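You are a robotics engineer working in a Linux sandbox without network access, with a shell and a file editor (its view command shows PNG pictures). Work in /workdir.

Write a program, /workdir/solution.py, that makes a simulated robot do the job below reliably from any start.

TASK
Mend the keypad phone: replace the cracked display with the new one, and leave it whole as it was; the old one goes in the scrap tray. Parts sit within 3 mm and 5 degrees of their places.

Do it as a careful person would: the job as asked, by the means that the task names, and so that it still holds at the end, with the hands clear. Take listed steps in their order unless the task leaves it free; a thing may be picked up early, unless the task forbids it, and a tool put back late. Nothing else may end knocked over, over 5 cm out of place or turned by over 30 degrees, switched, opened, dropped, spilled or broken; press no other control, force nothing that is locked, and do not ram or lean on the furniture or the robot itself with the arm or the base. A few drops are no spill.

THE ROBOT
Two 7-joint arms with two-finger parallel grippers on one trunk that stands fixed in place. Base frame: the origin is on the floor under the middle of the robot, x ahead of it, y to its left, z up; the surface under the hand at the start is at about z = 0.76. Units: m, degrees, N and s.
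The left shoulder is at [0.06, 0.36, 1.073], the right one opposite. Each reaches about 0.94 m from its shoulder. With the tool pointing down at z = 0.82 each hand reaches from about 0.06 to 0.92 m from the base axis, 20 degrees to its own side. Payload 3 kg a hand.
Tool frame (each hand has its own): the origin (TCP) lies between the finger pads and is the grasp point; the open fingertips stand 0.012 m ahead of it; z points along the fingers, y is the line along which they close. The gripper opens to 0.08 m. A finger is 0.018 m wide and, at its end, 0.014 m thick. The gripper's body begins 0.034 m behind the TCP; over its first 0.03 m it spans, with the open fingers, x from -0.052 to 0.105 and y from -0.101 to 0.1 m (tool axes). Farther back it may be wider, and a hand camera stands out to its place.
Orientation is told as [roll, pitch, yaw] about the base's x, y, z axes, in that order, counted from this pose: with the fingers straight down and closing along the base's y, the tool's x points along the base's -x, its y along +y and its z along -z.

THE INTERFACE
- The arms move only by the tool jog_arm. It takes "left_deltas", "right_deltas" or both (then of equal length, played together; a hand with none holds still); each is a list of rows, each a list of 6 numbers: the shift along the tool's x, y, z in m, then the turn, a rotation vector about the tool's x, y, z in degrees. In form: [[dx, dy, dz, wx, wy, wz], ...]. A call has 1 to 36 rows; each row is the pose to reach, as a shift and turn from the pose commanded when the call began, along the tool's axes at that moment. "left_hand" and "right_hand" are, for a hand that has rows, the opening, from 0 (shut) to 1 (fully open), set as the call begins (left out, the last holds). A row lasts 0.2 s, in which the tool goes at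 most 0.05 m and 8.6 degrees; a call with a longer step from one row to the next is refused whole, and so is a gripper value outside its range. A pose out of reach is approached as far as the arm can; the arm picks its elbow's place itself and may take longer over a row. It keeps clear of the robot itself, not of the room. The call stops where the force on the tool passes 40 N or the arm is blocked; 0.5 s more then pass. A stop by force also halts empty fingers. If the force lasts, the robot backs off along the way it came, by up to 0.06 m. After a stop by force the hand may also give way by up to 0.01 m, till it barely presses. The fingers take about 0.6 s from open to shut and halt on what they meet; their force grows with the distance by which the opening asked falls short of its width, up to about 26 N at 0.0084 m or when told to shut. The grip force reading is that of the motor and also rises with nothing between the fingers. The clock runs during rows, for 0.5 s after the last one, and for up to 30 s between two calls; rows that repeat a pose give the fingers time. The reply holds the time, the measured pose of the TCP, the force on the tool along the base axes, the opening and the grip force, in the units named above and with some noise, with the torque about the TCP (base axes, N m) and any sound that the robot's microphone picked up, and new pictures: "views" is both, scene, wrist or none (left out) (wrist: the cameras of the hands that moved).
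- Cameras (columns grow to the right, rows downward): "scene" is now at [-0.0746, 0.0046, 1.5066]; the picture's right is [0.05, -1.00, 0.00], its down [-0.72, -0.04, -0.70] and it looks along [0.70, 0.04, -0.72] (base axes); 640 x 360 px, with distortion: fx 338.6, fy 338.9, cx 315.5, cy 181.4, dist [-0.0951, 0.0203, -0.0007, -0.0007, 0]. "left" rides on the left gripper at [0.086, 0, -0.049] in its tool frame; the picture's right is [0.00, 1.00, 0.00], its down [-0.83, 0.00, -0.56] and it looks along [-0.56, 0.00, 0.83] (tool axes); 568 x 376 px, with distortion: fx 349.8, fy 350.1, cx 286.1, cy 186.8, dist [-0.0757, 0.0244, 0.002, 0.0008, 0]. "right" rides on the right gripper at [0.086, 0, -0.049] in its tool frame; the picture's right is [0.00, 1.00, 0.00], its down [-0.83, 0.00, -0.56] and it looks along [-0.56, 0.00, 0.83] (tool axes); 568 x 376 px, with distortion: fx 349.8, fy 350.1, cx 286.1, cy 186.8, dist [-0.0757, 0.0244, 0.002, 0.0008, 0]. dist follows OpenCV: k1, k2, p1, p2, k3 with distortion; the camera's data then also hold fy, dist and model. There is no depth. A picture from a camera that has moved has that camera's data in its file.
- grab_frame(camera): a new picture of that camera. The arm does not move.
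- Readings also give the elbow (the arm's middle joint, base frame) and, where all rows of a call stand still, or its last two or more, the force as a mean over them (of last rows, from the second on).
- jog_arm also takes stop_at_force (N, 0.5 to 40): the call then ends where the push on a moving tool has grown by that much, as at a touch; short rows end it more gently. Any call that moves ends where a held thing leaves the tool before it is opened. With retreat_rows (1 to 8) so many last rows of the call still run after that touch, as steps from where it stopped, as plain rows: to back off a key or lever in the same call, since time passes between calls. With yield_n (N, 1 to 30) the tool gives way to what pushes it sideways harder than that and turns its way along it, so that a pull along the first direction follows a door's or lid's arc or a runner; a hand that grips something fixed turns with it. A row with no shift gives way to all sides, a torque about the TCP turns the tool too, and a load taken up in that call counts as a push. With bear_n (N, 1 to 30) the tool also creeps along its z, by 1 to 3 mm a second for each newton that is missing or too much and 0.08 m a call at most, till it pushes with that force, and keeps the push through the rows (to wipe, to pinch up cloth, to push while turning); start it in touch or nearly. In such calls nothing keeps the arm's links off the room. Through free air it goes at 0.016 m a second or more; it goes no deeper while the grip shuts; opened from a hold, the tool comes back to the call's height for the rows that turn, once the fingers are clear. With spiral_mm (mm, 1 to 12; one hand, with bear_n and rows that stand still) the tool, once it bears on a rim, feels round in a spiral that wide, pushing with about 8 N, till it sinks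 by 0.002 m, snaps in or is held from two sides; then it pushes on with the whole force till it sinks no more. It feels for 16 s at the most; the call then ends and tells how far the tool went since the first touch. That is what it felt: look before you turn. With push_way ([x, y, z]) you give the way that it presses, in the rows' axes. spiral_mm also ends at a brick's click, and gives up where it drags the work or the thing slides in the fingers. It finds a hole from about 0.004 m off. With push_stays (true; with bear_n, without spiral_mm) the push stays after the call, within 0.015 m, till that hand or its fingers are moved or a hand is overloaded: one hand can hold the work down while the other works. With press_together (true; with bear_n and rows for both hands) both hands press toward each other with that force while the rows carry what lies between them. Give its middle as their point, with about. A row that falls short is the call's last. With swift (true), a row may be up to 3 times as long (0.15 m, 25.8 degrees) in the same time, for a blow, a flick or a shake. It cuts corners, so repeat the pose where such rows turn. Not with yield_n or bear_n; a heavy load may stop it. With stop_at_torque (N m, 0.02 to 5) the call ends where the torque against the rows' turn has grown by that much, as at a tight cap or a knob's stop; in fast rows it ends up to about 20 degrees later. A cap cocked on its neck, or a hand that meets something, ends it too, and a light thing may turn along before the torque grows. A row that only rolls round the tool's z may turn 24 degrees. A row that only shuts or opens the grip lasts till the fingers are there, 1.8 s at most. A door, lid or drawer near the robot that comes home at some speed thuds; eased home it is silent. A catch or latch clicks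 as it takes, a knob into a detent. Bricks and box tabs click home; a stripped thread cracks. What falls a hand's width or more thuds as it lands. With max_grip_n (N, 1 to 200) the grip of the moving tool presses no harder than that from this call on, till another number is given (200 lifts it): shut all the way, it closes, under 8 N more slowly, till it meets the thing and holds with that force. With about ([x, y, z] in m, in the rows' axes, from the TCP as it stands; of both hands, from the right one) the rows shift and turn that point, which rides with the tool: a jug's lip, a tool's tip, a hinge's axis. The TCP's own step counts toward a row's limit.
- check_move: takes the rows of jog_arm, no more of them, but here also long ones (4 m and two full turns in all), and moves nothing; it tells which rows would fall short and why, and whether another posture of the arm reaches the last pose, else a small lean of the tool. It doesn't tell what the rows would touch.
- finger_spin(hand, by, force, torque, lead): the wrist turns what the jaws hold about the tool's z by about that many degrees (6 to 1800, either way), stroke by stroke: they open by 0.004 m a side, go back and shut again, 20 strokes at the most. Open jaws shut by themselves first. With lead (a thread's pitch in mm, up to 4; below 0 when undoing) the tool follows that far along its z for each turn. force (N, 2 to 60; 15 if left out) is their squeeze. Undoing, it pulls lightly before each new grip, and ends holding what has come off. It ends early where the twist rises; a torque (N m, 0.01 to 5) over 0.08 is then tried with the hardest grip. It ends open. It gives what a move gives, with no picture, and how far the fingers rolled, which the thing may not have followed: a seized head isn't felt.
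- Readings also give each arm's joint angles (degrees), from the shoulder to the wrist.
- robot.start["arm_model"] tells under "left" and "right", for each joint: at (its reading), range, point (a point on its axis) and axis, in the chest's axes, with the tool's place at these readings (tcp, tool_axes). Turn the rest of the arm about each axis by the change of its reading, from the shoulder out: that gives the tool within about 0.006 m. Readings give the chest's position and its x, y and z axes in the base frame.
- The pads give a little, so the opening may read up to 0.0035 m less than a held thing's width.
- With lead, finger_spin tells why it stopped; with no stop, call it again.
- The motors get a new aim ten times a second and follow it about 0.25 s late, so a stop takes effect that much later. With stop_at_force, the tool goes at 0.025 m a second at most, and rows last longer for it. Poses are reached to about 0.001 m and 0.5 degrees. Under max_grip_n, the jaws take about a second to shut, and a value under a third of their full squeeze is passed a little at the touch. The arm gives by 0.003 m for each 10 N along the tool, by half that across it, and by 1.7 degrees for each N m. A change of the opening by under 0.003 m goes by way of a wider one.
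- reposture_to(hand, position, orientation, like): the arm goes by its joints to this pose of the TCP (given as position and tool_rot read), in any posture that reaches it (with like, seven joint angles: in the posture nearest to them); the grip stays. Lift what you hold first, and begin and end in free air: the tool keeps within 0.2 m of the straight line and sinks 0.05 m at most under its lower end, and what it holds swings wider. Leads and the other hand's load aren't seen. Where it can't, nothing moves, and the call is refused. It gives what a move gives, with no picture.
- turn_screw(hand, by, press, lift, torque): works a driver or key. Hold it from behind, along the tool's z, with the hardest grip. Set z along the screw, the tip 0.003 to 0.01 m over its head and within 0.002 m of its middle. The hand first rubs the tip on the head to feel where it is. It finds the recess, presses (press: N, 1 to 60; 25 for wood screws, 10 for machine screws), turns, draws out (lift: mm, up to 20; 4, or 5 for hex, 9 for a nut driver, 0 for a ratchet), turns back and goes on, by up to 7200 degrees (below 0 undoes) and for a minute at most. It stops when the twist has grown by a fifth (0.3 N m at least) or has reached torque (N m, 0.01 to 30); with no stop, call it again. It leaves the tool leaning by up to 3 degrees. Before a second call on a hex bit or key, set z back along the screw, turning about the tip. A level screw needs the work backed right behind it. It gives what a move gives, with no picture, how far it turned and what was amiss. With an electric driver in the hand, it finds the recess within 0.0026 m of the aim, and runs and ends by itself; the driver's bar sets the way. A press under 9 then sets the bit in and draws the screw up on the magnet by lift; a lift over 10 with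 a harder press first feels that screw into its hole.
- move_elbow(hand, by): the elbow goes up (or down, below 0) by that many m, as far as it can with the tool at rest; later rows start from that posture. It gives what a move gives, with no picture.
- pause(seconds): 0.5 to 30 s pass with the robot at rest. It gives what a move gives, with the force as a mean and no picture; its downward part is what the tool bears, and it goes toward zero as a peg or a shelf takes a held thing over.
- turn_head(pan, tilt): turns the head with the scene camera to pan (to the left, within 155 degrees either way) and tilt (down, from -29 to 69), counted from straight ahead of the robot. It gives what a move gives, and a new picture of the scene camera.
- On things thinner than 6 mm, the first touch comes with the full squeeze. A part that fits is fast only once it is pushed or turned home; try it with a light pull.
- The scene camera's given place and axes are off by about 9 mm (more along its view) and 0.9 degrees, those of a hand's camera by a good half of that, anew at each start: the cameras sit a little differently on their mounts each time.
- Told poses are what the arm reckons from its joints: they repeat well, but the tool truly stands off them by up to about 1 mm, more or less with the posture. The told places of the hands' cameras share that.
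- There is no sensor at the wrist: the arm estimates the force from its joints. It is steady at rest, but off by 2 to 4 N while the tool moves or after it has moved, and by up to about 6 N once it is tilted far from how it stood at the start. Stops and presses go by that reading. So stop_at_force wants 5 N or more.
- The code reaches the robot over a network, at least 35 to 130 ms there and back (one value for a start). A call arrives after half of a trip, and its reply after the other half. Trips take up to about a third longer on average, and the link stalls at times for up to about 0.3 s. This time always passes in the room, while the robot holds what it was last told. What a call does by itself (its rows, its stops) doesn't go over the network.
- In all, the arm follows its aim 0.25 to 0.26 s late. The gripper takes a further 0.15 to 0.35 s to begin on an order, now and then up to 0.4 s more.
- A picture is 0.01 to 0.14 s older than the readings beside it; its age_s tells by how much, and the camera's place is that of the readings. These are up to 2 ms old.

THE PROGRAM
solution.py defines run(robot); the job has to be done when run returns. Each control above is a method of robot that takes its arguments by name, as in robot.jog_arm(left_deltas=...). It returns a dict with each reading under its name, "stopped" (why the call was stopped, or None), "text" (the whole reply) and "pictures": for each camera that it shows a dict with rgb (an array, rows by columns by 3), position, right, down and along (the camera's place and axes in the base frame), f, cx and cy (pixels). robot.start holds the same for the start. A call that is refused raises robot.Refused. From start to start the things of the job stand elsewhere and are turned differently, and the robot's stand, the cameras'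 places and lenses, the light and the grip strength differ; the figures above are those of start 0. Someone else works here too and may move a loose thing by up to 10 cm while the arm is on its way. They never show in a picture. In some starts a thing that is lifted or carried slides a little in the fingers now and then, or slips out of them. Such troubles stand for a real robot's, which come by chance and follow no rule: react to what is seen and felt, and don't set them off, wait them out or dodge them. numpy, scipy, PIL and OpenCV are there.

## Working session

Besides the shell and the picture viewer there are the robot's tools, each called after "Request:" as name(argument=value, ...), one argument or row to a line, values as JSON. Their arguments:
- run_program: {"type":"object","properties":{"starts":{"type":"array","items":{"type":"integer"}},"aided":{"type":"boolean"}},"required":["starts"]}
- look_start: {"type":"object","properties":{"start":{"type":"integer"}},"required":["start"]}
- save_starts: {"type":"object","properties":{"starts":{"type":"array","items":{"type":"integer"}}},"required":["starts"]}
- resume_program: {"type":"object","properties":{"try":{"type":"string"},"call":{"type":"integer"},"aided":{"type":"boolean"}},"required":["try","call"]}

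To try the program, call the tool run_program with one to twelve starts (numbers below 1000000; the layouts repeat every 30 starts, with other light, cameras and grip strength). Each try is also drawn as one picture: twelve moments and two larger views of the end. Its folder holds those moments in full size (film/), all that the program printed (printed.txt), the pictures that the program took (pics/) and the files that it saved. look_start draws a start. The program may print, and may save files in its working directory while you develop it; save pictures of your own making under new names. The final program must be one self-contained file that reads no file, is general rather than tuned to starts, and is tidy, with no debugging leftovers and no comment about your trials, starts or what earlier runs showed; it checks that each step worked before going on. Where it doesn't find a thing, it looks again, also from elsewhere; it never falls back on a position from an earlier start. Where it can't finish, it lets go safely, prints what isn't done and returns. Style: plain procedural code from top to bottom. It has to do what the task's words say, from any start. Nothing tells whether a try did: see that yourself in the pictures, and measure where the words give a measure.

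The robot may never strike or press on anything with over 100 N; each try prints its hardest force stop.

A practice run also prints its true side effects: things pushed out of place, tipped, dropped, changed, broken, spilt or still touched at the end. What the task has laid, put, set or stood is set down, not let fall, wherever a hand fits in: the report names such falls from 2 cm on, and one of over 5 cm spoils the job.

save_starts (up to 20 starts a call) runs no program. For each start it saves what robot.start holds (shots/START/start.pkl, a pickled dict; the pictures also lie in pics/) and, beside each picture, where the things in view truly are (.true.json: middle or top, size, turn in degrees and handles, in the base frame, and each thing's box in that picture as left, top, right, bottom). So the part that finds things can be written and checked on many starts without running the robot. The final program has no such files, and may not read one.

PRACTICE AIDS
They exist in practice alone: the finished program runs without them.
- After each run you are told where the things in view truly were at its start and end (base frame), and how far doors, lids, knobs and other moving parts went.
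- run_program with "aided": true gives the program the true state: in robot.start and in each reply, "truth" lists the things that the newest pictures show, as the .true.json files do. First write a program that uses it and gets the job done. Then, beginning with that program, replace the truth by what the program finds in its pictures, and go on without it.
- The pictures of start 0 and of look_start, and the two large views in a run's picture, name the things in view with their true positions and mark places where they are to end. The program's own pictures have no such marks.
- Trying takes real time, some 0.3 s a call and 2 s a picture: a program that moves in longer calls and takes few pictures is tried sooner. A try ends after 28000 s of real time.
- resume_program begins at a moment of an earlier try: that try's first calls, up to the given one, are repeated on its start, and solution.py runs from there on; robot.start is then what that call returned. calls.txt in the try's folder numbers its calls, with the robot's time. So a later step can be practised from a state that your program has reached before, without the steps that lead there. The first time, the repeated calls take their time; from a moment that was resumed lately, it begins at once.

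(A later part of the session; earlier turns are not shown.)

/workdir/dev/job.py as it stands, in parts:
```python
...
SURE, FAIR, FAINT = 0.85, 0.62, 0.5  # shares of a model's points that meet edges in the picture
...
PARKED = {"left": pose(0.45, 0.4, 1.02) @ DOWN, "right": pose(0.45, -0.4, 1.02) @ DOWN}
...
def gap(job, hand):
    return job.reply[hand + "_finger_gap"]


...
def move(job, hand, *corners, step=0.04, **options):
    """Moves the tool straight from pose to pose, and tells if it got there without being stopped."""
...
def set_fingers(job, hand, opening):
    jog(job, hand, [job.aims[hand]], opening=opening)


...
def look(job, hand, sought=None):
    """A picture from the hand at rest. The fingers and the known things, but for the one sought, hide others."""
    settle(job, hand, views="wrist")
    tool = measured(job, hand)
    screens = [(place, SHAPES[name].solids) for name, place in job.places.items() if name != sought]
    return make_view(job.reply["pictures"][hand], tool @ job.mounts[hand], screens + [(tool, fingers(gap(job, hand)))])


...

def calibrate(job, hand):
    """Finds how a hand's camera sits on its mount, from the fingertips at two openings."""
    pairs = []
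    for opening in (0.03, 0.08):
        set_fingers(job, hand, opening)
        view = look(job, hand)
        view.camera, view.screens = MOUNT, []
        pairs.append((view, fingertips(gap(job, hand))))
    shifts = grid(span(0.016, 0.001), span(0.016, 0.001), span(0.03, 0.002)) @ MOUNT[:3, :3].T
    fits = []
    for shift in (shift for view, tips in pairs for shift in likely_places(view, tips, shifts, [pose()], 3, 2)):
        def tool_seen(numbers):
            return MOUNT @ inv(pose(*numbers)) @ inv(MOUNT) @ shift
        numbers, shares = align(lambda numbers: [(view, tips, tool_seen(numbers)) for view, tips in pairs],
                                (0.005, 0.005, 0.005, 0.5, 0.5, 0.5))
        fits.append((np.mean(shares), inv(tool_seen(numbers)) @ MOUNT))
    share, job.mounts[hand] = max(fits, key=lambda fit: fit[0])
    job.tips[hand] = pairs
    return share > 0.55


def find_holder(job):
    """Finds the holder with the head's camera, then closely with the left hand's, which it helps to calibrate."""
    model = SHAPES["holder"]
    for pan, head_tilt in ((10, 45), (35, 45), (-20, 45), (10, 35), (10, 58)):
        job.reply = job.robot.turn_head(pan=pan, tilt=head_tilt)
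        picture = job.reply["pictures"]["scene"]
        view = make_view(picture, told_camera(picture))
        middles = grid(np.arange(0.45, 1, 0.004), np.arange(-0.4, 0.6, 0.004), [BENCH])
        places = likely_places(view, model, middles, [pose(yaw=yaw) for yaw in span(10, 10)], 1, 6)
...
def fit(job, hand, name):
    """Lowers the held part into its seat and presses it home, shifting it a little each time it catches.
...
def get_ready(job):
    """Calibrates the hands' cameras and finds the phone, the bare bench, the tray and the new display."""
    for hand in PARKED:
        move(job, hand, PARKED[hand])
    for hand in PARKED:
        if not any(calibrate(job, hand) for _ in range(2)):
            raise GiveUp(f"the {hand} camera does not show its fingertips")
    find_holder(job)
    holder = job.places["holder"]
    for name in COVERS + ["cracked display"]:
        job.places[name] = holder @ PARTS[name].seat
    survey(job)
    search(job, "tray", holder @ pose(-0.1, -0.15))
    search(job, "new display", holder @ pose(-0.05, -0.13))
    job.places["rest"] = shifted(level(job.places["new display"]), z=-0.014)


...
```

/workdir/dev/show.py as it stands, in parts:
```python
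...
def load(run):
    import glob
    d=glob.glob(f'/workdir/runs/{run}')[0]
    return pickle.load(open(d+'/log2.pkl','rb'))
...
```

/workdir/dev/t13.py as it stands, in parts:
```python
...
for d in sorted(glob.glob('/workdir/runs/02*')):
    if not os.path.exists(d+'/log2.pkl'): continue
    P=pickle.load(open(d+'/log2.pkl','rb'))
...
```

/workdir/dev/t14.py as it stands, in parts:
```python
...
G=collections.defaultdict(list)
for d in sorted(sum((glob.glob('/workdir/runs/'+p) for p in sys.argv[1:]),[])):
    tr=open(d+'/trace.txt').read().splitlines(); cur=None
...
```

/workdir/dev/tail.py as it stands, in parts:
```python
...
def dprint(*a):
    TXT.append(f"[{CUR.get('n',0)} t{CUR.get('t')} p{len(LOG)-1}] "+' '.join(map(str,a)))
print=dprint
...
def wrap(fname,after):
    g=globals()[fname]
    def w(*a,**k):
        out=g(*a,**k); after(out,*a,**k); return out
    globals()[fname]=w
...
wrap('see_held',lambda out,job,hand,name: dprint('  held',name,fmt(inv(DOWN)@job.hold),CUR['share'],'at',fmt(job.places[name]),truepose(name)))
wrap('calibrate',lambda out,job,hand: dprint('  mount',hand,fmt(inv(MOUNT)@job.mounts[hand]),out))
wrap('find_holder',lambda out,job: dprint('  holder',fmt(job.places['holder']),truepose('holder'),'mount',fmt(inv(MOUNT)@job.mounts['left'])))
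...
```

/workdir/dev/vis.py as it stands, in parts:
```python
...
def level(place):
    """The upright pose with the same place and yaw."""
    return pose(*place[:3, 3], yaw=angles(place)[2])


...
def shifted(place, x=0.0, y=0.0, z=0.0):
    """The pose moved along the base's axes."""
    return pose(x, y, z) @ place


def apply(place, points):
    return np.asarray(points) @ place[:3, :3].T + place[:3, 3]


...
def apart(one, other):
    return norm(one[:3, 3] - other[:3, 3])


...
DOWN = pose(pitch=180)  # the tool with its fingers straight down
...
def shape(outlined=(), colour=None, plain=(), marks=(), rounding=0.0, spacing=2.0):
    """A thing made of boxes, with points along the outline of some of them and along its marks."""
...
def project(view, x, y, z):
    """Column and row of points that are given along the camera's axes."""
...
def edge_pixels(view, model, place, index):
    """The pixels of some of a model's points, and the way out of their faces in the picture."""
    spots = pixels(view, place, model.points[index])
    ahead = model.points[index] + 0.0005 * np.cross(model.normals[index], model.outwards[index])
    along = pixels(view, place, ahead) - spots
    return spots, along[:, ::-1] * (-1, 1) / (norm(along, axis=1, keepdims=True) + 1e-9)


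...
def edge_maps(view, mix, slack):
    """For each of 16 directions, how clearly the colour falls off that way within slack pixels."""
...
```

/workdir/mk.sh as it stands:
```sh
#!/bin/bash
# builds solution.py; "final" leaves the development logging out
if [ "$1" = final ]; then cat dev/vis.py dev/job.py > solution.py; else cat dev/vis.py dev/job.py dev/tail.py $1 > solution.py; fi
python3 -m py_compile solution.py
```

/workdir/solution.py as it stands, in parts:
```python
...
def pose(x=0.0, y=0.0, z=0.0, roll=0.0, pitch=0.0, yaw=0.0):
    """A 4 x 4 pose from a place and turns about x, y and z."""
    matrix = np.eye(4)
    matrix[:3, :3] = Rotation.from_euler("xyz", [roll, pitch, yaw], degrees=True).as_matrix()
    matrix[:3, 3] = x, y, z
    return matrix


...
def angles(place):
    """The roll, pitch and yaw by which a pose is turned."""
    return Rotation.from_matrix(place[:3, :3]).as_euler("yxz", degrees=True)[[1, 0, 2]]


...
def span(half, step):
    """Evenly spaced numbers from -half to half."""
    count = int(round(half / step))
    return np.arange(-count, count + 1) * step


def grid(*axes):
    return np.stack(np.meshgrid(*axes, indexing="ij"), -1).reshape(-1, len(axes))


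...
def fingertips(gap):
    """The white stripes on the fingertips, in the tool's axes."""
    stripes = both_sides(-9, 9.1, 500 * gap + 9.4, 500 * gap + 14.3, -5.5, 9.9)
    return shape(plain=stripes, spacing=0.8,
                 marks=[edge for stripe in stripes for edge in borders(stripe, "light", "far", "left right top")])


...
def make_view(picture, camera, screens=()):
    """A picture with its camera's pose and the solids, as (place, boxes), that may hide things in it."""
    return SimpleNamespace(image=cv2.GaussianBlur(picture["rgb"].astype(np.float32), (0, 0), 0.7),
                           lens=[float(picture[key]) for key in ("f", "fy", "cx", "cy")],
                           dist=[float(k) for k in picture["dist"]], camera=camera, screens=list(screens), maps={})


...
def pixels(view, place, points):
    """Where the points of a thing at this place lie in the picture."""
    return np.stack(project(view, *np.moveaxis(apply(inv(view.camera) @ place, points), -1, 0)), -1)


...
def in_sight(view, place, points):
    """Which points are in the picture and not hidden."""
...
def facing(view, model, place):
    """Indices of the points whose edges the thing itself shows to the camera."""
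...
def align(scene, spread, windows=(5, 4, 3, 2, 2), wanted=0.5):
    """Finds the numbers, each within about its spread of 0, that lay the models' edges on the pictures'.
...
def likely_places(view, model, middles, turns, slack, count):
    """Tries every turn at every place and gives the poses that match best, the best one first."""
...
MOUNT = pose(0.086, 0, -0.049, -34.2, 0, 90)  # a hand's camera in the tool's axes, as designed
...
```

```bash
cd /workdir; ls runs/021_start108 runs/021_start108/pics; cat runs/021_start108/calls.txt; cat runs/021_start108/pics/*left*.json | head -60; python3 - <<'E'
import cv2,glob,numpy as np
fs=sorted(glob.glob('runs/021_start108/pics/*left*.png'))
print(fs)
ims=[cv2.imread(f) for f in fs[-4:]]
cv2.imwrite('m1.png',np.vstack([np.hstack(ims[:2]),np.hstack(ims[2:4])]))
E
```

```text
runs/021_start108:
calls.txt
film
film.png
pics
printed.txt
solution.py

runs/021_start108/pics:
000_left.json
000_left.png
000_right.json
000_right.png
000_scene.json
000_scene.png
005_left.json
005_left.png
007_left.json
007_left.png
010_left.json
010_left.png
012_left.json
012_left.png
1 1.2 s jog_arm
2 4.1 s jog_arm
3 5.4 s jog_arm
4 6.4 s jog_arm
5 7.8 s jog_arm
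6 8.9 s jog_arm
7 10.7 s jog_arm
8 11.6 s jog_arm
9 13.2 s jog_arm
10 14.2 s jog_arm
{"position": [0.3776, 0.2937, 1.0791], "right": [0.0007, 1.0, 0.0003], "down": [0.8278, -0.0008, 0.561], "along": [0.561, -0.0002, -0.8278], "f": 349.8, "cx": 286.1, "cy": 186.8, "fy": 350.1, "dist": [-0.0757, 0.0244, 0.002, 0.0008, 0], "model": "radial", "age_s": 0.09}{"position": [0.3634, 0.401, 1.0694], "right": [0.0005, 1.0, 0.0003], "down": [0.8277, -0.0006, 0.5612], "along": [0.5612, -0.0001, -0.8277], "f": 349.8, "cx": 286.1, "cy": 186.8, "fy": 350.1, "dist": [-0.0757, 0.0244, 0.002, 0.0008, 0], "model": "radial", "age_s": 0.1}{"position": [0.3634, 0.401, 1.0694], "right": [0.0005, 1.0, 0.0003], "down": [0.8277, -0.0006, 0.5611], "along": [0.5611, -0.0001, -0.8277], "f": 349.8, "cx": 286.1, "cy": 186.8, "fy": 350.1, "dist": [-0.0757, 0.0244, 0.002, 0.0008, 0], "model": "radial", "age_s": 0.08}{"position": [0.3634, 0.401, 1.0694], "right": [0.0005, 1.0, 0.0003], "down": [0.8277, -0.0007, 0.5612], "along": [0.5612, -0.0001, -0.8277], "f": 349.8, "cx": 286.1, "cy": 186.8, "fy": 350.1, "dist": [-0.0757, 0.0244, 0.002, 0.0008, 0], "model": "radial", "age_s": 0.087}{"position": [0.3634, 0.401, 1.0694], "right": [0.0005, 1.0, 0.0003], "down": [0.8277, -0.0007, 0.5611], "along": [0.5611, -0.0001, -0.8277], "f": 349.8, "cx": 286.1, "cy": 186.8, "fy": 350.1, "dist": [-0.0757, 0.0244, 0.002, 0.0008, 0], "model": "radial", "age_s": 0.107}['runs/021_start108/pics/000_left.png', 'runs/021_start108/pics/005_left.png', 'runs/021_start108/pics/007_left.png', 'runs/021_start108/pics/010_left.png', 'runs/021_start108/pics/012_left.png']
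```

View /workdir/m1.png

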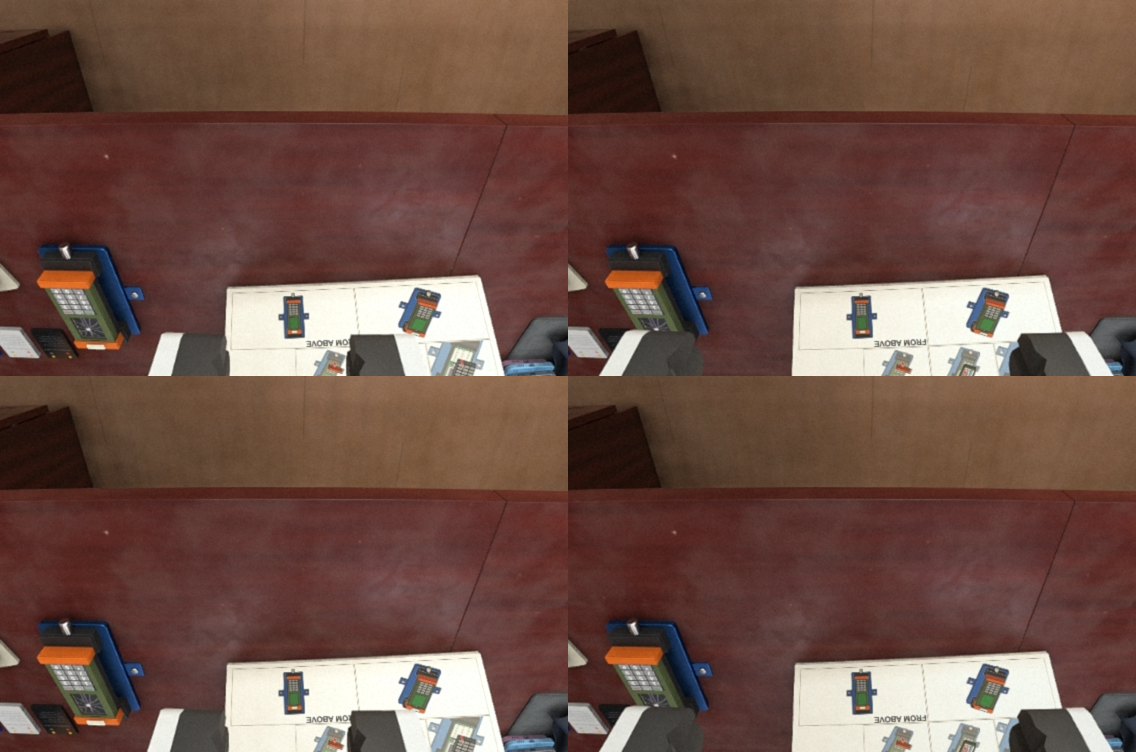

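```bash
cd /workdir; cat > dev/t15.py <<'E'
import sys,glob,json,cv2,numpy as np
sys.path.insert(0,'/workdir')
from solution import *
def pic(f):
    d=json.load(open(f[:-4]+'.json')); d['rgb']=cv2.imread(f)[...,::-1]; return d
def fmt(T): return str(np.round(np.r_[T[:3,3]*1000,angles(T)],1).tolist())
for d in sorted(sum([glob.glob('/workdir/runs/'+p) for p in sys.argv[1:]],[])):
  for hand in('left','right'):
    fs=sorted(glob.glob(d+f'/pics/*_{hand}.png'))[1:3]
    if len(fs)<2: continue
    pairs=[]
    for f,g in zip(fs,(0.03,0.08)):
        pairs.append((make_view(pic(f),MOUNT),fingertips(g)))
    shifts = grid(span(0.016, 0.001), span(0.016, 0.001), span(0.03, 0.002)) @ MOUNT[:3, :3].T
    fits = []
    for shift in (shift for view, tips in pairs for shift in likely_places(view, tips, shifts, [pose()], 3, 2)):
        def tool_seen(numbers):
            return MOUNT @ inv(pose(*numbers)) @ inv(MOUNT) @ shift
        numbers, shares = align(lambda numbers: [(view, tips, tool_seen(numbers)) for view, tips in pairs],
                                (0.005, 0.005, 0.005, 0.5, 0.5, 0.5))
        T=tool_seen(numbers)
        fits.append((np.mean(shares), inv(T) @ MOUNT,np.round(shares,2),[(len(facing(v,t,T)),int(in_sight(v,T,t.points[facing(v,t,T)]).sum())) for v,t in pairs]))
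    s,m,sh,n=max(fits,key=lambda f:f[0])
    print(d.split('/')[-1],hand,round(s,2),sh,n,fmt(inv(MOUNT)@m),np.round([f[0] for f in fits],2))
E
python3 dev/t15.py '021_*' '020_*'
```

```text
020_start30 left 0.82 [0.69 0.94] [(88, 88), (88, 88)] [-3.0, 1.2, 3.4, -0.1, -0.1, -0.2] [0.82 0.17 0.82 0.19]
020_start30 right 0.84 [0.78 0.89] [(88, 86), (88, 88)] [-1.5, 1.9, 11.8, 0.1, 0.3, 0.2] [0.84 0.13 0.84 0.13]
020_start31 left 0.78 [0.58 0.97] [(88, 88), (88, 88)] [-5.1, -2.8, -5.5, 0.0, 0.3, -0.8] [0.78 0.11 0.77 0.13]
020_start31 right 0.89 [0.83 0.95] [(88, 88), (88, 88)] [0.1, 2.2, 10.3, 0.1, -0.1, -0.4] [0.89 0.18 0.89 0.21]
020_start32 left 0.83 [0.73 0.93] [(88, 88), (88, 88)] [8.1, 3.6, -6.4, -0.0, -0.2, 0.2] [0.83 0.2  0.83 0.29]
020_start32 right 0.79 [0.68 0.91] [(88, 86), (88, 86)] [7.4, -4.6, -0.8, 0.1, -0.2, -0.7] [0.79 0.21 0.72 0.19]
020_start33 left 0.72 [0.5  0.95] [(88, 88), (88, 88)] [-3.2, 1.1, -1.0, 0.1, 0.1, -0.3] [0.72 0.23 0.72 0.18]
020_start33 right 0.94 [0.93 0.95] [(88, 88), (88, 88)] [0.3, 2.6, -5.8, 0.0, 0.1, -0.5] [0.94 0.15 0.94 0.15]
020_start34 left 0.84 [0.7  0.98] [(88, 88), (88, 88)] [-2.3, 4.3, 6.2, 0.2, -0.3, -0.2] [0.84 0.2  0.84 0.2 ]
020_start34 right 0.97 [0.97 0.98] [(88, 88), (88, 88)] [6.3, 3.1, -5.6, 0.2, 0.1, 0.1] [0.97 0.11 0.97 0.14]
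020_start35 left 0.79 [0.78 0.8 ] [(88, 88), (88, 88)] [-1.8, -3.1, -7.1, 0.0, -0.2, 0.2] [0.79 0.19 0.79 0.18]
020_start35 right 0.79 [0.64 0.93] [(88, 88), (88, 88)] [-0.2, 1.5, -3.6, 0.1, 0.2, 0.2] [0.79 0.14 0.79 0.18]
020_start36 left 0.88 [0.8  0.96] [(88, 88), (88, 88)] [-2.0, -1.4, -5.3, 0.1, -0.3, -0.1] [0.88 0.23 0.82 0.17]
020_start36 right 0.82 [0.7  0.94] [(88, 88), (88, 88)] [5.1, 3.7, 4.4, 0.1, 0.2, -0.4] [0.81 0.27 0.82 0.25]
020_start37 left 0.81 [0.8  0.81] [(88, 88), (88, 88)] [2.8, -2.1, -3.8, 0.0, 0.1, 0.0] [0.81 0.24 0.81 0.15]
020_start37 right 0.89 [0.89 0.89] [(88, 88), (88, 88)] [2.4, -0.3, -1.4, 0.1, -0.1, -0.3] [0.89 0.18 0.89 0.14]
020_start38 left 0.89 [0.81 0.97] [(88, 88), (88, 88)] [-1.2, 2.3, -3.9, 0.1, -0.2, -0.3] [0.89 0.16 0.89 0.17]
020_start38 right 0.95 [0.95 0.96] [(88, 88), (88, 88)] [1.5, -1.6, -3.4, 0.2, -0.0, -0.0] [0.95 0.18 0.95 0.16]
020_start39 left 0.7 [0.73 0.66] [(88, 86), (88, 88)] [3.5, 1.1, 10.1, 0.1, -0.2, -0.3] [0.7  0.14 0.36 0.2 ]
020_start39 right 0.86 [0.77 0.95] [(88, 88), (88, 88)] [0.1, -1.5, -2.9, 0.1, 0.1, 0.4] [0.86 0.19 0.86 0.17]
021_start100 left 0.85 [0.73 0.96] [(88, 88), (88, 88)] [1.5, -2.2, -4.8, 0.2, 0.1, 0.1] [0.85 0.16 0.85 0.18]
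021_start100 right 0.83 [0.77 0.9 ] [(88, 88), (88, 88)] [1.1, -1.1, 4.8, 0.0, 0.2, 0.2] [0.83 0.14 0.83 0.15]
021_start101 left 0.74 [0.69 0.79] [(88, 88), (88, 88)] [-0.8, -1.0, -2.4, 0.0, 0.0, -0.2] [0.74 0.22 0.74 0.22]
021_start101 right 0.85 [0.81 0.9 ] [(88, 85), (88, 88)] [1.6, -5.7, -2.5, 0.2, -0.1, -0.1] [0.85 0.15 0.85 0.1 ]
021_start102 left 0.81 [0.73 0.89] [(88, 61), (88, 61)] [-5.8, -1.9, 13.5, 0.0, -0.1, -0.3] [0.81 0.18 0.34 0.22]
021_start102 right 0.83 [0.69 0.97] [(88, 88), (88, 88)] [-1.6, -0.6, -0.9, 0.1, 0.3, 0.0] [0.83 0.11 0.83 0.12]
021_start103 left 0.86 [0.75 0.97] [(88, 88), (88, 88)] [3.2, 5.8, 0.9, 0.1, -0.4, 0.2] [0.86 0.22 0.86 0.2 ]
021_start103 right 0.78 [0.6  0.97] [(88, 88), (88, 88)] [-1.8, -2.9, -6.1, 0.1, 0.7, 0.3] [0.78 0.18 0.78 0.18]
021_start104 left 0.86 [0.8  0.92] [(88, 73), (88, 77)] [-0.5, -1.8, 9.4, 0.1, -0.4, -0.0] [0.86 0.19 0.85 0.2 ]
021_start104 right 0.92 [0.89 0.95] [(88, 88), (88, 88)] [-0.3, 2.4, -8.0, 0.1, 0.1, -0.9] [0.92 0.13 0.92 0.11]
021_start105 left 0.77 [0.77 0.77] [(88, 88), (88, 88)] [-0.3, 3.8, 0.3, 0.1, -0.2, -0.5] [0.77 0.19 0.72 0.19]
021_start105 right 0.8 [0.71 0.89] [(88, 68), (88, 72)] [-4.4, -6.9, 1.7, 0.0, -0.1, 0.2] [0.64 0.17 0.8  0.19]
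021_start106 left 0.85 [0.78 0.92] [(88, 88), (88, 88)] [-2.0, 2.2, 8.4, 0.2, 0.0, -0.1] [0.85 0.09 0.85 0.13]
021_start106 right 0.88 [0.85 0.9 ] [(88, 76), (88, 80)] [0.5, -2.0, 7.9, 0.1, 0.3, -0.2] [0.88 0.17 0.88 0.2 ]
021_start107 left 0.81 [0.65 0.97] [(88, 88), (88, 88)] [-0.1, 4.3, 0.7, 0.2, -0.4, 0.4] [0.81 0.23 0.81 0.17]
021_start107 right 0.82 [0.8  0.83] [(88, 88), (88, 88)] [-0.8, 5.5, -9.1, -0.0, 0.2, -0.1] [0.82 0.16 0.82 0.19]
021_start108 left 0.34 [0.18 0.51] [(88, 73), (88, 75)] [15.0, -12.6, -10.2, 0.0, 0.0, -0.1] [0.31 0.15 0.34 0.18]
021_start109 left 0.84 [0.76 0.91] [(88, 71), (88, 74)] [-1.1, -5.0, 4.5, 0.0, 0.1, -0.4] [0.38 0.2  0.84 0.19]
021_start109 right 0.84 [0.8  0.88] [(88, 88), (88, 88)] [-4.4, -0.7, 6.2, 0.1, -0.1, 0.0] [0.84 0.14 0.77 0.19]
```

```bash
cd /workdir; ls shots | tr '\n' ' '; grep -h "mount" runs/02*/trace.txt runs/01[789]*/trace.txt | grep holder | cut -c1-220 | sed 's/.*mount//' | head -40
```

```text
0 1 10 11 12 13 14 15 16 17 18 19 2 20 21 22 23 24 25 26 27 28 29 3 4 5 6 7 8 9  [-4.0, 1.0, 3.8, -0.4, 0.4, -0.2]
 [-4.1, -3.4, -4.9, -0.4, -0.2, -0.7]
 [7.1, 2.7, -6.1, -0.5, 0.2, 0.1]
 [-2.7, 1.2, -1.0, 0.2, -0.2, -0.3]
 [-2.9, 4.1, 6.2, 0.1, 0.0, -0.3]
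 [-2.2, -3.6, -6.5, -0.4, 0.0, 0.2]
 [-2.0, -1.8, -4.9, -0.2, -0.3, -0.1]
 [2.8, -2.1, -3.5, -0.2, 0.3, 0.4]
 [-1.3, 2.0, -3.9, -0.0, -0.2, -0.3]
 [3.7, 0.8, 10.4, -0.2, -0.3, -0.2]
 [-2.3, -0.6, -12.0, -0.1, 0.0, -0.6]
 [-2.7, 0.1, 0.9, -0.2, -0.3, -0.5]
 [1.7, -1.1, 3.3, -0.3, -0.0, -0.0]
 [0.6, -4.5, -7.0, -0.4, 0.3, -0.2]
 [-4.1, 0.0, -8.3, 0.0, -0.1, -0.5]
 [-0.6, -1.8, 12.7, -0.2, 0.2, -0.6]
 [-1.0, -1.8, -5.1, 0.0, -0.3, -0.3]
 [1.8, 4.6, 12.7, 0.3, 0.5, 0.1]
 [-0.7, -5.3, 2.3, -0.9, 0.4, -0.2]
 [3.2, 3.3, -1.1, -0.7, 0.0, 0.2]
 [1.2, -0.7, 1.3, 0.0, -0.5, -0.3]
 [2.1, -1.5, -11.4, -0.5, -0.3, -0.2]
 [0.9, 5.3, -10.8, -0.5, -0.0, -0.7]
 [3.5, -5.8, -2.3, 0.2, -0.2, -0.0]
 [-1.0, -1.9, -5.0, -0.1, -0.4, -0.3]
 [1.8, 4.6, 12.7, 0.2, 0.5, 0.1]
 [0.7, 5.2, -10.8, -0.5, 0.1, -0.7]
 [8.6, 0.4, -7.1, -0.1, -0.0, -0.5]
 [4.0, 3.3, 0.1, -0.8, 0.3, -0.1]
 [6.9, -1.5, 3.1, -0.2, -0.3, 0.1]
```

```bash
cd /workdir; cat > dev/t16.py <<'E'
import sys,glob,json,cv2,numpy as np
sys.path.insert(0,'/workdir')
from solution import *
def pic(f):
    d=json.load(open(f[:-4]+'.json')); d['rgb']=cv2.imread(f)[...,::-1]; return d
def fmt(T): return str(np.round(np.r_[T[:3,3]*1000,angles(T)],1).tolist())
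d='/workdir/runs/021_start108'; hand='left'
fs=sorted(glob.glob(d+f'/pics/*_{hand}.png'))[1:3]
pairs=[(make_view(pic(f),MOUNT),fingertips(g)) for f,g in zip(fs,(0.03,0.08))]
shifts = grid(span(0.016, 0.001), span(0.016, 0.001), span(0.03, 0.002)) @ MOUNT[:3, :3].T
fits=[]
cands=[shift for view, tips in pairs for shift in likely_places(view, tips, shifts, [pose()], 3, 6)]
cands+=[pose(*(-MOUNT[:3,:3]@np.array([0,y,z])/1000)) for y in(-10,-7,-4) for z in(0,5,10,15)]
for shift in cands:
    def tool_seen(numbers):
        return MOUNT @ inv(pose(*numbers)) @ inv(MOUNT) @ shift
    numbers, shares = align(lambda numbers: [(view, tips, tool_seen(numbers)) for view, tips in pairs],(0.005, 0.005, 0.005, 0.5, 0.5, 0.5))
    T=tool_seen(numbers); fits.append((np.mean(shares),T))
    print(fmt(inv(MOUNT)@inv(shift)@MOUNT),np.round(shares,2),fmt(inv(MOUNT)@inv(T)@MOUNT))
T=max(fits,key=lambda f:f[0])[1]
rows=[]
for f,(v,t) in zip(fs,pairs):
    im=cv2.resize(cv2.imread(f),None,fx=2,fy=2,interpolation=cv2.INTER_CUBIC)
    for p in pixels(v,T,t.points[facing(v,t,T)]): cv2.circle(im,tuple(np.round(p*2+.5).astype(int)),1,(0,255,0),-1)
    rows.append(im[500:])
for f in sorted(glob.glob('/workdir/runs/021_start100/pics/*_left.png'))[1:3]:
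    rows.append(cv2.resize(cv2.imread(f),None,fx=2,fy=2,interpolation=cv2.INTER_CUBIC)[500:])
cv2.imwrite('/workdir/m1.png',np.vstack(rows))
E
python3 dev/t16.py
```

```text
[10.0, -16.0, -20.0, 0.0, -0.0, -0.0] [0.48 0.14] [9.6, -16.8, -19.8, 0.0, -0.1, -0.1]
[-9.0, 3.0, -30.0, 0.0, -0.0, -0.0] [0.2  0.11] [-9.7, 3.0, -32.6, -0.0, 0.0, 0.0]
[15.0, -12.0, -12.0, 0.0, -0.0, -0.0] [0.18 0.51] [15.0, -12.6, -10.2, 0.0, 0.0, -0.1]
[-12.0, 3.0, -30.0, 0.0, -0.0, -0.0] [0.2  0.16] [-12.5, 2.7, -30.6, 0.0, 0.0, -0.1]
[0.0, -10.0, 0.0, 0.0, -0.0, -0.0] [0.1  0.19] [-0.2, -10.6, -2.0, -0.0, -0.0, -0.1]
[0.0, -10.0, 5.0, 0.0, -0.0, -0.0] [0.04 0.06] [0.3, -9.6, 5.8, 0.0, 0.0, 0.1]
[0.0, -10.0, 10.0, 0.0, -0.0, -0.0] [0.02 0.03] [1.0, -10.4, 9.9, 0.0, 0.0, -0.0]
[0.0, -10.0, 15.0, 0.0, -0.0, -0.0] [0.01 0.02] [0.2, -10.6, 15.2, 0.0, -0.0, -0.0]
[0.0, -7.0, 0.0, 0.0, -0.0, -0.0] [0.08 0.11] [-0.5, -7.3, 0.7, 0.0, -0.0, -0.1]
[0.0, -7.0, 5.0, 0.0, -0.0, -0.0] [0.14 0.09] [0.6, -6.5, 4.7, -0.0, -0.0, -0.2]
[0.0, -7.0, 10.0, 0.0, -0.0, -0.0] [0.38 0.02] [0.5, -6.1, 12.6, 0.0, -0.0, -0.2]
[0.0, -7.0, 15.0, 0.0, -0.0, -0.0] [0.43 0.65] [-0.5, -5.6, 16.3, 0.0, 0.1, -0.1]
[0.0, -4.0, 0.0, 0.0, -0.0, -0.0] [0.11 0.19] [0.4, -3.2, -0.4, -0.0, -0.0, -0.0]
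[0.0, -4.0, 5.0, 0.0, -0.0, -0.0] [0.08 0.17] [-0.1, -4.4, 5.1, 0.0, -0.0, -0.0]
[0.0, -4.0, 10.0, 0.0, -0.0, -0.0] [0.74 0.96] [-0.4, -3.0, 12.5, 0.1, -0.0, -0.2]
[0.0, -4.0, 15.0, 0.0, -0.0, -0.0] [0.74 0.96] [-0.4, -3.1, 12.6, 0.1, -0.0, -0.2]
```

View /workdir/m1.png

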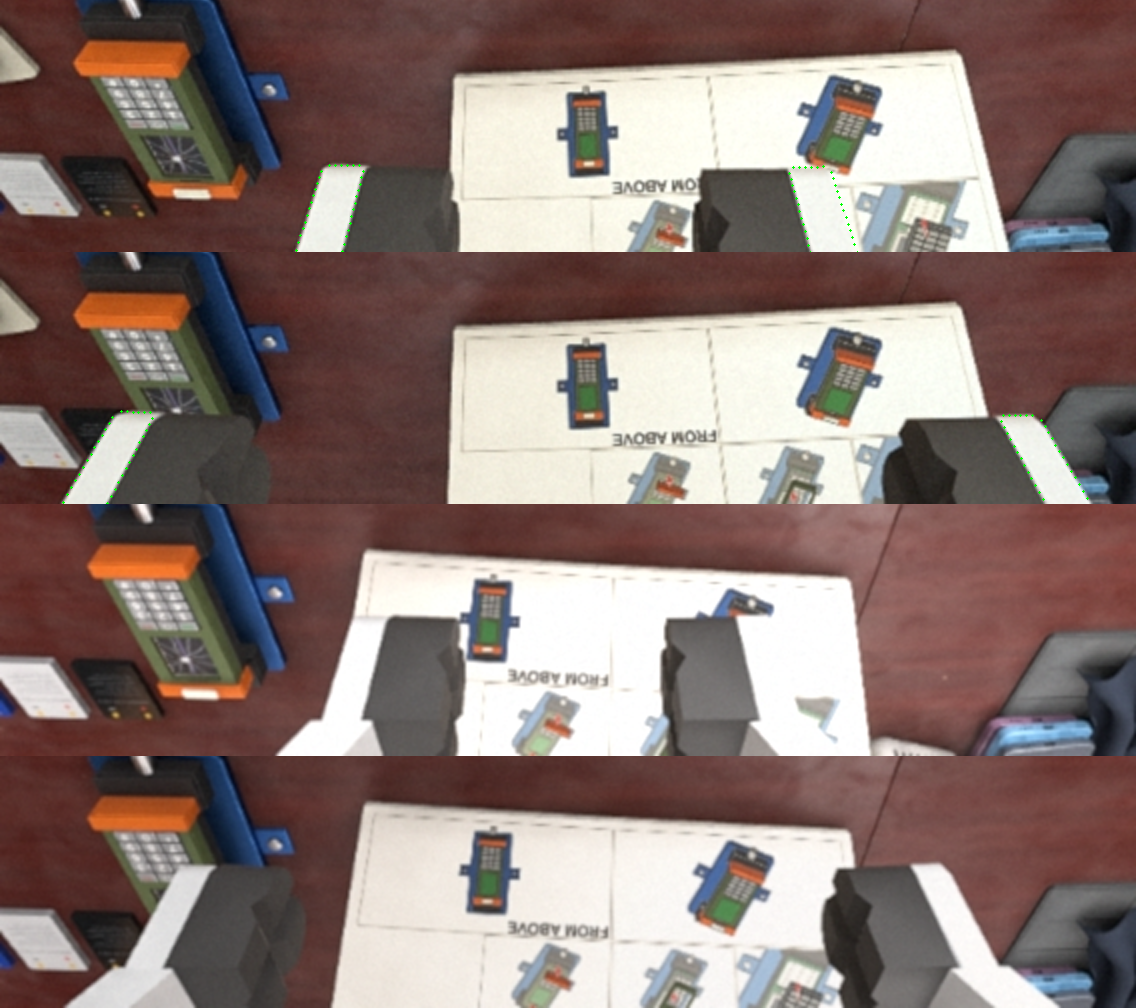

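```bash
cd /workdir; cat >> dev/t16.py <<'E'
print('--- coarse')
for view,model in pairs:
    mixes = np.unique(model.mixes)
    maps = np.concatenate([edge_maps(view, mix, 3) for mix in mixes]); height, width = maps.shape[1:]
    to_camera = inv(view.camera); middles=shifts
    tiles = np.unique(((middles - middles.min(0)) // (0.08, 0.08, 0.06)) @ (10000, 100, 1), return_inverse=True)[1]
    for tile in (middles[tiles == k] for k in range(tiles.max() + 1)):
        origins = apply(to_camera, tile).astype(np.float32); turn=pose()
        place = shifted(turn, *tile.mean(0)); index = facing(view, model, place); n0=len(index)
        index = index[np.linspace(0, len(index) - 1, min(len(index), 64)).astype(int)]
        outs = edge_pixels(view, model, place, index)[1]
        ways = np.round(np.arctan2(outs[:, 1], outs[:, 0]) * 8 / np.pi).astype(int) % 16
        offsets = (apply(turn, model.points[index]) @ to_camera[:3, :3].T).astype(np.float32)
        columns, rows = project(view, *(origins.T[:, :, None] + offsets.T[:, None]))
        sc = maps[16 * np.searchsorted(mixes, model.mixes[index]) + ways,np.clip(rows + 0.5, 0, height - 1).astype(int),np.clip(columns + 0.5, 0, width - 1).astype(int)]
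        scores=sc.mean(1); k=norm(tile-T[:3,3],axis=1).argmin()
        print(len(tile),n0,'best',scores.max(),tile[scores.argmax()],'true',scores[k],tile[k],T[:3,3],np.unique(ways))
        print(sc[k],sc[scores.argmax()])
E
python3 dev/t16.py | sed -n '/coarse/,$p'
```

```text
--- coarse
32439 88 best 184.15625 [-0.02447496 -0.01        0.00754828] true 146.609375 [ 4.26375881e-03 -1.66533454e-19 -1.16112170e-02] [ 0.00450048  0.00031891 -0.01219289] [ 1  7  9 12 15]
[  0   0   0   0   0 146  97  84  39  26  35 191  75  51   0   0   0   0
   0 250 253 252 252 252 250 251 253 205  24 157 227 250   0   0   0   0
   0 253 253 253 253 253 253 253 253 217   0   0   0   0 253 253 253 253
 253 253 253 253 253 250 239 252 252 252] [  0 190 182 197 177 211 119  84 247 251 252 174  62   5   0 143 161 207
 198 213 240 189 139 164 233 206  87  13   9  11  10   8 250 244 249 248
 251 248 250 252 250 247 252 245 240 124 231 229 217 236 225 221 238 230
 241 234 246 239 180  94 249 249 248 247]
1320 88 best 49.15625 [-0.01438126  0.009       0.02649867] true 23.8125 [ 4.03743014e-05 -1.27675648e-18  2.66270233e-02] [ 0.00450048  0.00031891 -0.01219289] [ 1  7  9 12 15]
[21 24 22  8  2  0  0  0  0  0  0  0  1  1  2  1  7 15 18 18 19 35 36 34
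 33 38 52 57  5  8  8  8  4  5  8  9 12 17 21 30 21 14  3  3  2  3 29 42
 54 58 81 87 83 61 54 53 46 40 25 25 49 37 36 39] [  7   5   8   9  13  46  95  58   4   1   3  10  16  19   5   3   1   0
   0   1   3   0   0   3  10  17  15   7  15   5   5   7   6   1   1   0
   0  21  26  49  94  92 110 126 127  90 199 191 179 201 237 194 113   7
   2   7  32  69 114 121 101 117 100  28]
32439 88 best 190.5 [-0.01666997 -0.015       0.00317997] true 187.46875 [ 4.26375881e-03 -1.66533454e-19 -1.16112170e-02] [ 0.00450048  0.00031891 -0.01219289] [ 1  7  9 12 15]
[  0   0   0   0 252 250 251 252 252 252 251 249 245 223   0   0   0   0
 253 252 251 250 252 252 253 253 252 239 241 249 249 249   0   0   0   0
 253 253 253 253 253 253 253 253 253 241   0   0   0   0 254 254 254 253
 253 253 254 254 253 235 236 252 251 252] [  0 244 235 224 222 223 242 234 204 135  58 202 244 218   0  34 243 232
 195 198 233  86  48   4  27  28  16  47 197 215 216 205 247 246 249 248
 247 250 245 245 248 247 248 221 187 174 251 253 252 252 252 253 252 251
 253 253 253 252 175 136 149 134 156 204]
1320 88 best 54.140625 [-0.01438126  0.012       0.02649867] true 27.96875 [ 4.03743014e-05 -1.27675648e-18  2.66270233e-02] [ 0.00450048  0.00031891 -0.01219289] [ 1  7  9 12 15]
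[  0   0   0   2   5  10  75 103  95  79  64  30  26  15  57  47  44  38
  38  44  48  55  55  57  55  49  39  22  61  28   8   2   0   0   0   4
   5   1   1   2  12  14   5   4   2   1  54  42  76  78  18   3  11  36
  28  12   4   5   5   5  37  24  23  27] [137 175 201 228 240 249 253 253 252 222 113   4   0   0 112  91  26  15
   9  14  32  11   1   0   0   8  24  45   0   1   1   1   8   7   6   7
  19  35  27  13   6   6   2   1   4  16  28  21  21  24  22  23  19  16
  18  25  62  66  41  35  38  45  45  41]
```

```bash
cd /workdir; cp dev/job.py dev/job_v4c.py; python3 - <<'E'
s=open('dev/job.py').read()
old=s[s.index('def calibrate(job, hand):'):s.index('def find_holder(job):')]
new='''def calibrate(job, hand, lean):
    """Finds how a hand's camera sits on its mount, from the fingertips at two openings. Tells if they showed.

    The hand leans back for it, so that the bare bench is behind the fingertips and not the white leaflet.
    """
    move(job, hand, level(PARKED[hand] @ DOWN) @ pose(pitch=lean) @ DOWN)
    pairs = []
    for opening in (0.03, 0.08):
        set_fingers(job, hand, opening)
        view = look(job, hand)
        view.camera, view.screens = MOUNT, []
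        pairs.append((view, fingertips(gap(job, hand))))
    move(job, hand, PARKED[hand])
    fits = []
    for (view, tips), depth in product(pairs, span(0.03, 0.005)):
        shifts = grid(span(0.016, 0.001), span(0.016, 0.001), depth + span(0.002, 0.002)) @ MOUNT[:3, :3].T
        shift = likely_places(view, tips, shifts, [pose()], 3, 1)[0]

        def tool_seen(numbers):
            return MOUNT @ inv(pose(*numbers)) @ inv(MOUNT) @ shift
        numbers, shares = align(lambda numbers: [(view, tips, tool_seen(numbers)) for view, tips in pairs],
                                (0.005, 0.005, 0.005, 0.5, 0.5, 0.5), wanted=0.3)
        fits.append((np.mean(shares), inv(tool_seen(numbers)) @ MOUNT))
    share, job.mounts[hand] = max(fits, key=lambda fit: fit[0])
    job.tips[hand] = pairs
    return share > FAIR


'''
s=s.replace(old,new)
s=s.replace("if not any(calibrate(job, hand) for _ in range(2)):","if not any(calibrate(job, hand, lean) for lean in (30, 15, 40, 0)):")
open('dev/job.py','w').write(s)
t=open('dev/tail.py').read()
t=t.replace("wrap('calibrate',lambda out,job,hand: dprint('  mount',hand,fmt(inv(MOUNT)@job.mounts[hand]),out))",
"""_align=align
def align(*a,**k):
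    out=_align(*a,**k); CUR.setdefault('al',[]).append(round(float(np.mean(out[1])),2)); return out
wrap('calibrate',lambda out,job,hand,lean: dprint('  mount',hand,lean,fmt(inv(MOUNT)@job.mounts[hand]),out,sorted(set(CUR['al'][-26:]))[::-1][:5]))""")
open('dev/tail.py','w').write(t)
E
./mk.sh final
python3 - <<'E'
s=open('/workdir/dev/t15.py').read()
a=s.index("    shifts = grid"); b=s.index("        def tool_seen")
s=s[:a]+'''    fits = []
    for (view, tips), depth in product(pairs, span(0.03, 0.005)):
        shifts = grid(span(0.016, 0.001), span(0.016, 0.001), depth + span(0.002, 0.002)) @ MOUNT[:3, :3].T
        shift = likely_places(view, tips, shifts, [pose()], 3, 1)[0]
'''+s[b:]
s=s.replace("0.5, 0.5, 0.5))","0.5, 0.5, 0.5),wanted=0.3)").replace("np.round([f[0] for f in fits],2))","'hits',sum(apart(f[1],m)<0.001 for f in fits),'next',round(max(f[0] for f in fits if apart(f[1],m)>0.002),2))")
open('/workdir/dev/t15.py','w').write(s)
E
time python3 dev/t15.py '021_*' | cut -c1-150
```

```text
021_start100 left 0.85 [0.73 0.96] [(88, 88), (88, 88)] [1.5, -2.1, -4.8, 0.2, 0.1, 0.1] hits 5 next 0.7
021_start100 right 0.83 [0.77 0.9 ] [(88, 88), (88, 88)] [1.1, -1.1, 4.8, 0.0, 0.2, 0.2] hits 4 next 0.47
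021_start101 left 0.74 [0.7  0.79] [(88, 88), (88, 88)] [-0.8, -1.0, -2.4, 0.1, 0.0, -0.2] hits 5 next 0.53
021_start101 right 0.85 [0.81 0.9 ] [(88, 85), (88, 88)] [1.6, -5.7, -2.5, 0.2, -0.1, -0.1] hits 4 next 0.57
021_start102 left 0.81 [0.73 0.89] [(88, 61), (88, 61)] [-5.8, -1.9, 13.5, 0.0, -0.1, -0.3] hits 3 next 0.56
021_start102 right 0.83 [0.69 0.97] [(88, 88), (88, 88)] [-1.6, -0.6, -0.9, 0.1, 0.3, 0.0] hits 7 next 0.36
021_start103 left 0.86 [0.75 0.97] [(88, 88), (88, 88)] [3.2, 5.8, 0.9, 0.0, -0.4, 0.2] hits 5 next 0.61
021_start103 right 0.78 [0.6  0.97] [(88, 88), (88, 88)] [-1.8, -2.9, -6.1, 0.1, 0.7, 0.3] hits 5 next 0.44
021_start104 left 0.86 [0.8  0.92] [(88, 73), (88, 77)] [-0.5, -1.8, 9.4, 0.1, -0.4, -0.0] hits 4 next 0.75
021_start104 right 0.92 [0.89 0.95] [(88, 88), (88, 88)] [-0.3, 2.3, -8.0, 0.1, 0.1, -0.9] hits 6 next 0.72
021_start105 left 0.77 [0.77 0.77] [(88, 88), (88, 88)] [-0.3, 3.8, 0.3, 0.1, -0.2, -0.5] hits 5 next 0.5
021_start105 right 0.8 [0.71 0.89] [(88, 68), (88, 72)] [-4.3, -6.9, 1.7, 0.0, -0.1, 0.2] hits 3 next 0.64
021_start106 left 0.85 [0.78 0.92] [(88, 88), (88, 88)] [-2.0, 2.2, 8.4, 0.2, 0.0, -0.1] hits 5 next 0.72
021_start106 right 0.88 [0.85 0.9 ] [(88, 76), (88, 80)] [0.5, -2.0, 7.9, 0.1, 0.3, -0.2] hits 4 next 0.56
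021_start107 left 0.81 [0.65 0.97] [(88, 88), (88, 88)] [-0.1, 4.3, 0.7, 0.2, -0.4, 0.4] hits 5 next 0.68
021_start107 right 0.82 [0.8  0.84] [(88, 88), (88, 88)] [-0.8, 5.5, -9.1, 0.0, 0.2, -0.1] hits 7 next 0.35
021_start108 left 0.85 [0.74 0.96] [(88, 59), (88, 62)] [-0.4, -3.0, 12.5, 0.1, -0.0, -0.2] hits 4 next 0.51
021_start109 left 0.83 [0.75 0.91] [(88, 71), (88, 74)] [-1.1, -5.0, 4.5, 0.0, 0.1, -0.4] hits 2 next 0.71
021_start109 right 0.78 [0.97 0.58] [(88, 87), (88, 88)] [-5.7, -0.6, 7.0, 0.0, 0.6, -0.3] hits 4 next 0.65
real	0m8.448s
user	0m8.463s
sys	0m0.160s
```

```bash
cd /workdir; python3 - <<'E'
s=open('dev/job.py').read()
s=s.replace('''product(pairs, span(0.03, 0.005)):
        shifts = grid(span(0.016, 0.001), span(0.016, 0.001), depth + span(0.002, 0.002)) @ MOUNT[:3, :3].T''',
'''product(pairs, span(0.03, 0.002)):
        shifts = grid(span(0.016, 0.001), span(0.016, 0.001), [depth]) @ MOUNT[:3, :3].T''')
open('dev/job.py','w').write(s)
E
./mk.sh final
cat > dev/t17.py <<'E'
import sys,glob,pickle,cv2,numpy as np
sys.path.insert(0,'/workdir')
from solution import *
def fmt(T): return str(np.round(np.r_[T[:3,3]*1000,angles(T)],1).tolist())
for d in sorted(sum([glob.glob('/workdir/runs/'+p) for p in sys.argv[1:]],[])):
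  L=[e for e in pickle.load(open(d+'/log2.pkl','rb'))['log'] if 'calibrate' in e['stack']]
  old=[l.split('mount')[1].strip() for l in open(d+'/trace.txt') if '  mount ' in l]
  for hand,o in zip(('left','right'),old):
    pairs=[]; gaps=[]
    for e in L:
        p=e['reply']['pictures'].get(hand)
        if p:
            p['rgb']=cv2.imdecode(p['rgb'],1); g=e['reply'][hand+'_finger_gap']; gaps.append(g)
            pairs.append((make_view(p,MOUNT),fingertips(g)))
    fits = []
    for (view, tips), depth in product(pairs, span(0.03, 0.002)):
        shifts = grid(span(0.016, 0.001), span(0.016, 0.001), [depth]) @ MOUNT[:3, :3].T
        shift = likely_places(view, tips, shifts, [pose()], 3, 1)[0]
        def tool_seen(numbers):
            return MOUNT @ inv(pose(*numbers)) @ inv(MOUNT) @ shift
        numbers, shares = align(lambda numbers: [(view, tips, tool_seen(numbers)) for view, tips in pairs],
                                (0.005, 0.005, 0.005, 0.5, 0.5, 0.5),wanted=0.3)
        fits.append((np.mean(shares), inv(tool_seen(numbers)) @ MOUNT,np.round(shares,2)))
    s,m,sh=max(fits,key=lambda f:f[0])
    print(d.split('/')[-1][4:],gaps,sh,fmt(inv(MOUNT)@m),'hits',sum(apart(f[1],m)<0.0007 for f in fits),'| was',o)
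E
time python3 dev/t17.py '020_*'
```

```text
start30 [0.0301, 0.0797] [0.81 0.94] [-3.6, 1.3, 3.7, -0.1, 0.1, -0.3] hits 9 | was left [-3.6, 1.3, 3.7, -0.1, 0.1, -0.3] True
start30 [0.0298, 0.08] [0.93 0.9 ] [-1.2, 1.5, 12.4, 0.0, -0.1, -0.2] hits 5 | was right [-1.6, 1.8, 11.9, 0.0, 0.4, 0.1] True
start31 [0.0304, 0.0796] [0.74 0.98] [-4.2, -2.7, -5.2, 0.1, -0.1, -0.6] hits 6 | was left [-4.2, -2.7, -5.2, 0.1, -0.1, -0.6] True
start31 [0.0302, 0.0801] [0.88 0.96] [0.0, 2.2, 10.2, 0.1, -0.1, -0.4] hits 6 | was right [0.0, 2.1, 10.2, 0.1, -0.1, -0.4] True
start32 [0.0303, 0.0799] [0.81 0.93] [7.4, 3.7, -6.4, 0.1, 0.1, 0.1] hits 8 | was left [7.4, 3.7, -6.4, 0.0, 0.1, 0.1] True
start32 [0.0303, 0.0796] [0.97 0.92] [7.3, -4.5, -0.5, 0.1, -0.2, -0.7] hits 7 | was right [7.3, -4.5, -0.5, 0.1, -0.2, -0.7] True
start33 [0.0298, 0.08] [0.52 0.96] [-2.7, 1.1, -0.9, 0.1, -0.2, -0.2] hits 7 | was left [-2.7, 1.1, -0.9, 0.1, -0.2, -0.2] True
start33 [0.0301, 0.08] [0.92 0.95] [0.4, 2.5, -5.8, 0.0, 0.1, -0.5] hits 8 | was right [0.4, 2.6, -5.8, 0.0, 0.1, -0.5] True
start34 [0.0304, 0.0801] [0.87 0.97] [-2.9, 4.2, 6.2, 0.2, 0.0, -0.3] hits 5 | was left [-2.9, 4.3, 6.1, 0.2, 0.0, -0.3] True
start34 [0.0299, 0.0801] [0.94 0.97] [6.2, 3.1, -5.6, 0.1, 0.1, 0.0] hits 11 | was right [6.2, 3.1, -5.6, 0.1, 0.1, 0.0] True
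start35 [0.0299, 0.0796] [0.8  0.81] [-1.9, -2.9, -6.7, 0.1, -0.2, 0.2] hits 8 | was left [-1.9, -2.9, -6.7, 0.0, -0.2, 0.2] True
start35 [0.0295, 0.0799] [0.89 0.92] [0.7, 1.6, -3.5, 0.1, -0.1, 0.3] hits 9 | was right [0.7, 1.6, -3.5, 0.1, -0.1, 0.3] True
start36 [0.03, 0.0798] [0.8  0.96] [-2.0, -1.3, -5.1, 0.1, -0.3, -0.1] hits 5 | was left [-2.0, -1.3, -5.1, 0.1, -0.3, -0.1] True
start36 [0.0302, 0.0801] [0.75 0.95] [5.0, 3.8, 4.3, 0.1, 0.3, -0.4] hits 7 | was right [5.0, 3.7, 4.3, 0.1, 0.3, -0.4] True
start37 [0.0296, 0.0796] [0.84 0.82] [3.1, -1.9, -3.4, 0.1, -0.0, 0.1] hits 7 | was left [2.8, -1.6, -3.7, 0.1, 0.3, 0.4] True
start37 [0.03, 0.0796] [0.92 0.91] [2.5, -0.3, -1.1, 0.0, -0.1, -0.3] hits 8 | was right [2.5, -0.3, -1.1, 0.0, -0.1, -0.3] True
start38 [0.0303, 0.0801] [0.84 0.98] [-1.2, 2.2, -4.0, 0.1, -0.3, -0.3] hits 8 | was left [-1.1, 2.3, -4.0, 0.2, -0.3, -0.3] True
start38 [0.0303, 0.0801] [0.97 0.96] [1.5, -1.7, -3.6, 0.1, -0.1, 0.0] hits 7 | was right [1.5, -1.7, -3.6, 0.1, -0.1, 0.0] True
start39 [0.0297, 0.0798] [0.79 0.67] [3.8, 1.3, 10.2, 0.2, -0.3, -0.2] hits 4 | was left [3.8, 1.3, 10.2, 0.2, -0.3, -0.2] True
start39 [0.0294, 0.0801] [0.93 0.96] [-0.2, -1.3, -3.0, 0.2, 0.3, 0.4] hits 9 | was right [-0.2, -1.4, -2.9, 0.1, 0.3, 0.4] True
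real	0m14.228s
user	0m14.289s
sys	0m0.132s
```

```bash
cd /workdir; sed -i "s/CUR\['al'\]\[-26:\]/CUR['al'][-62:]/" dev/tail.py; ./mk.sh
```

```text
(no output)
```

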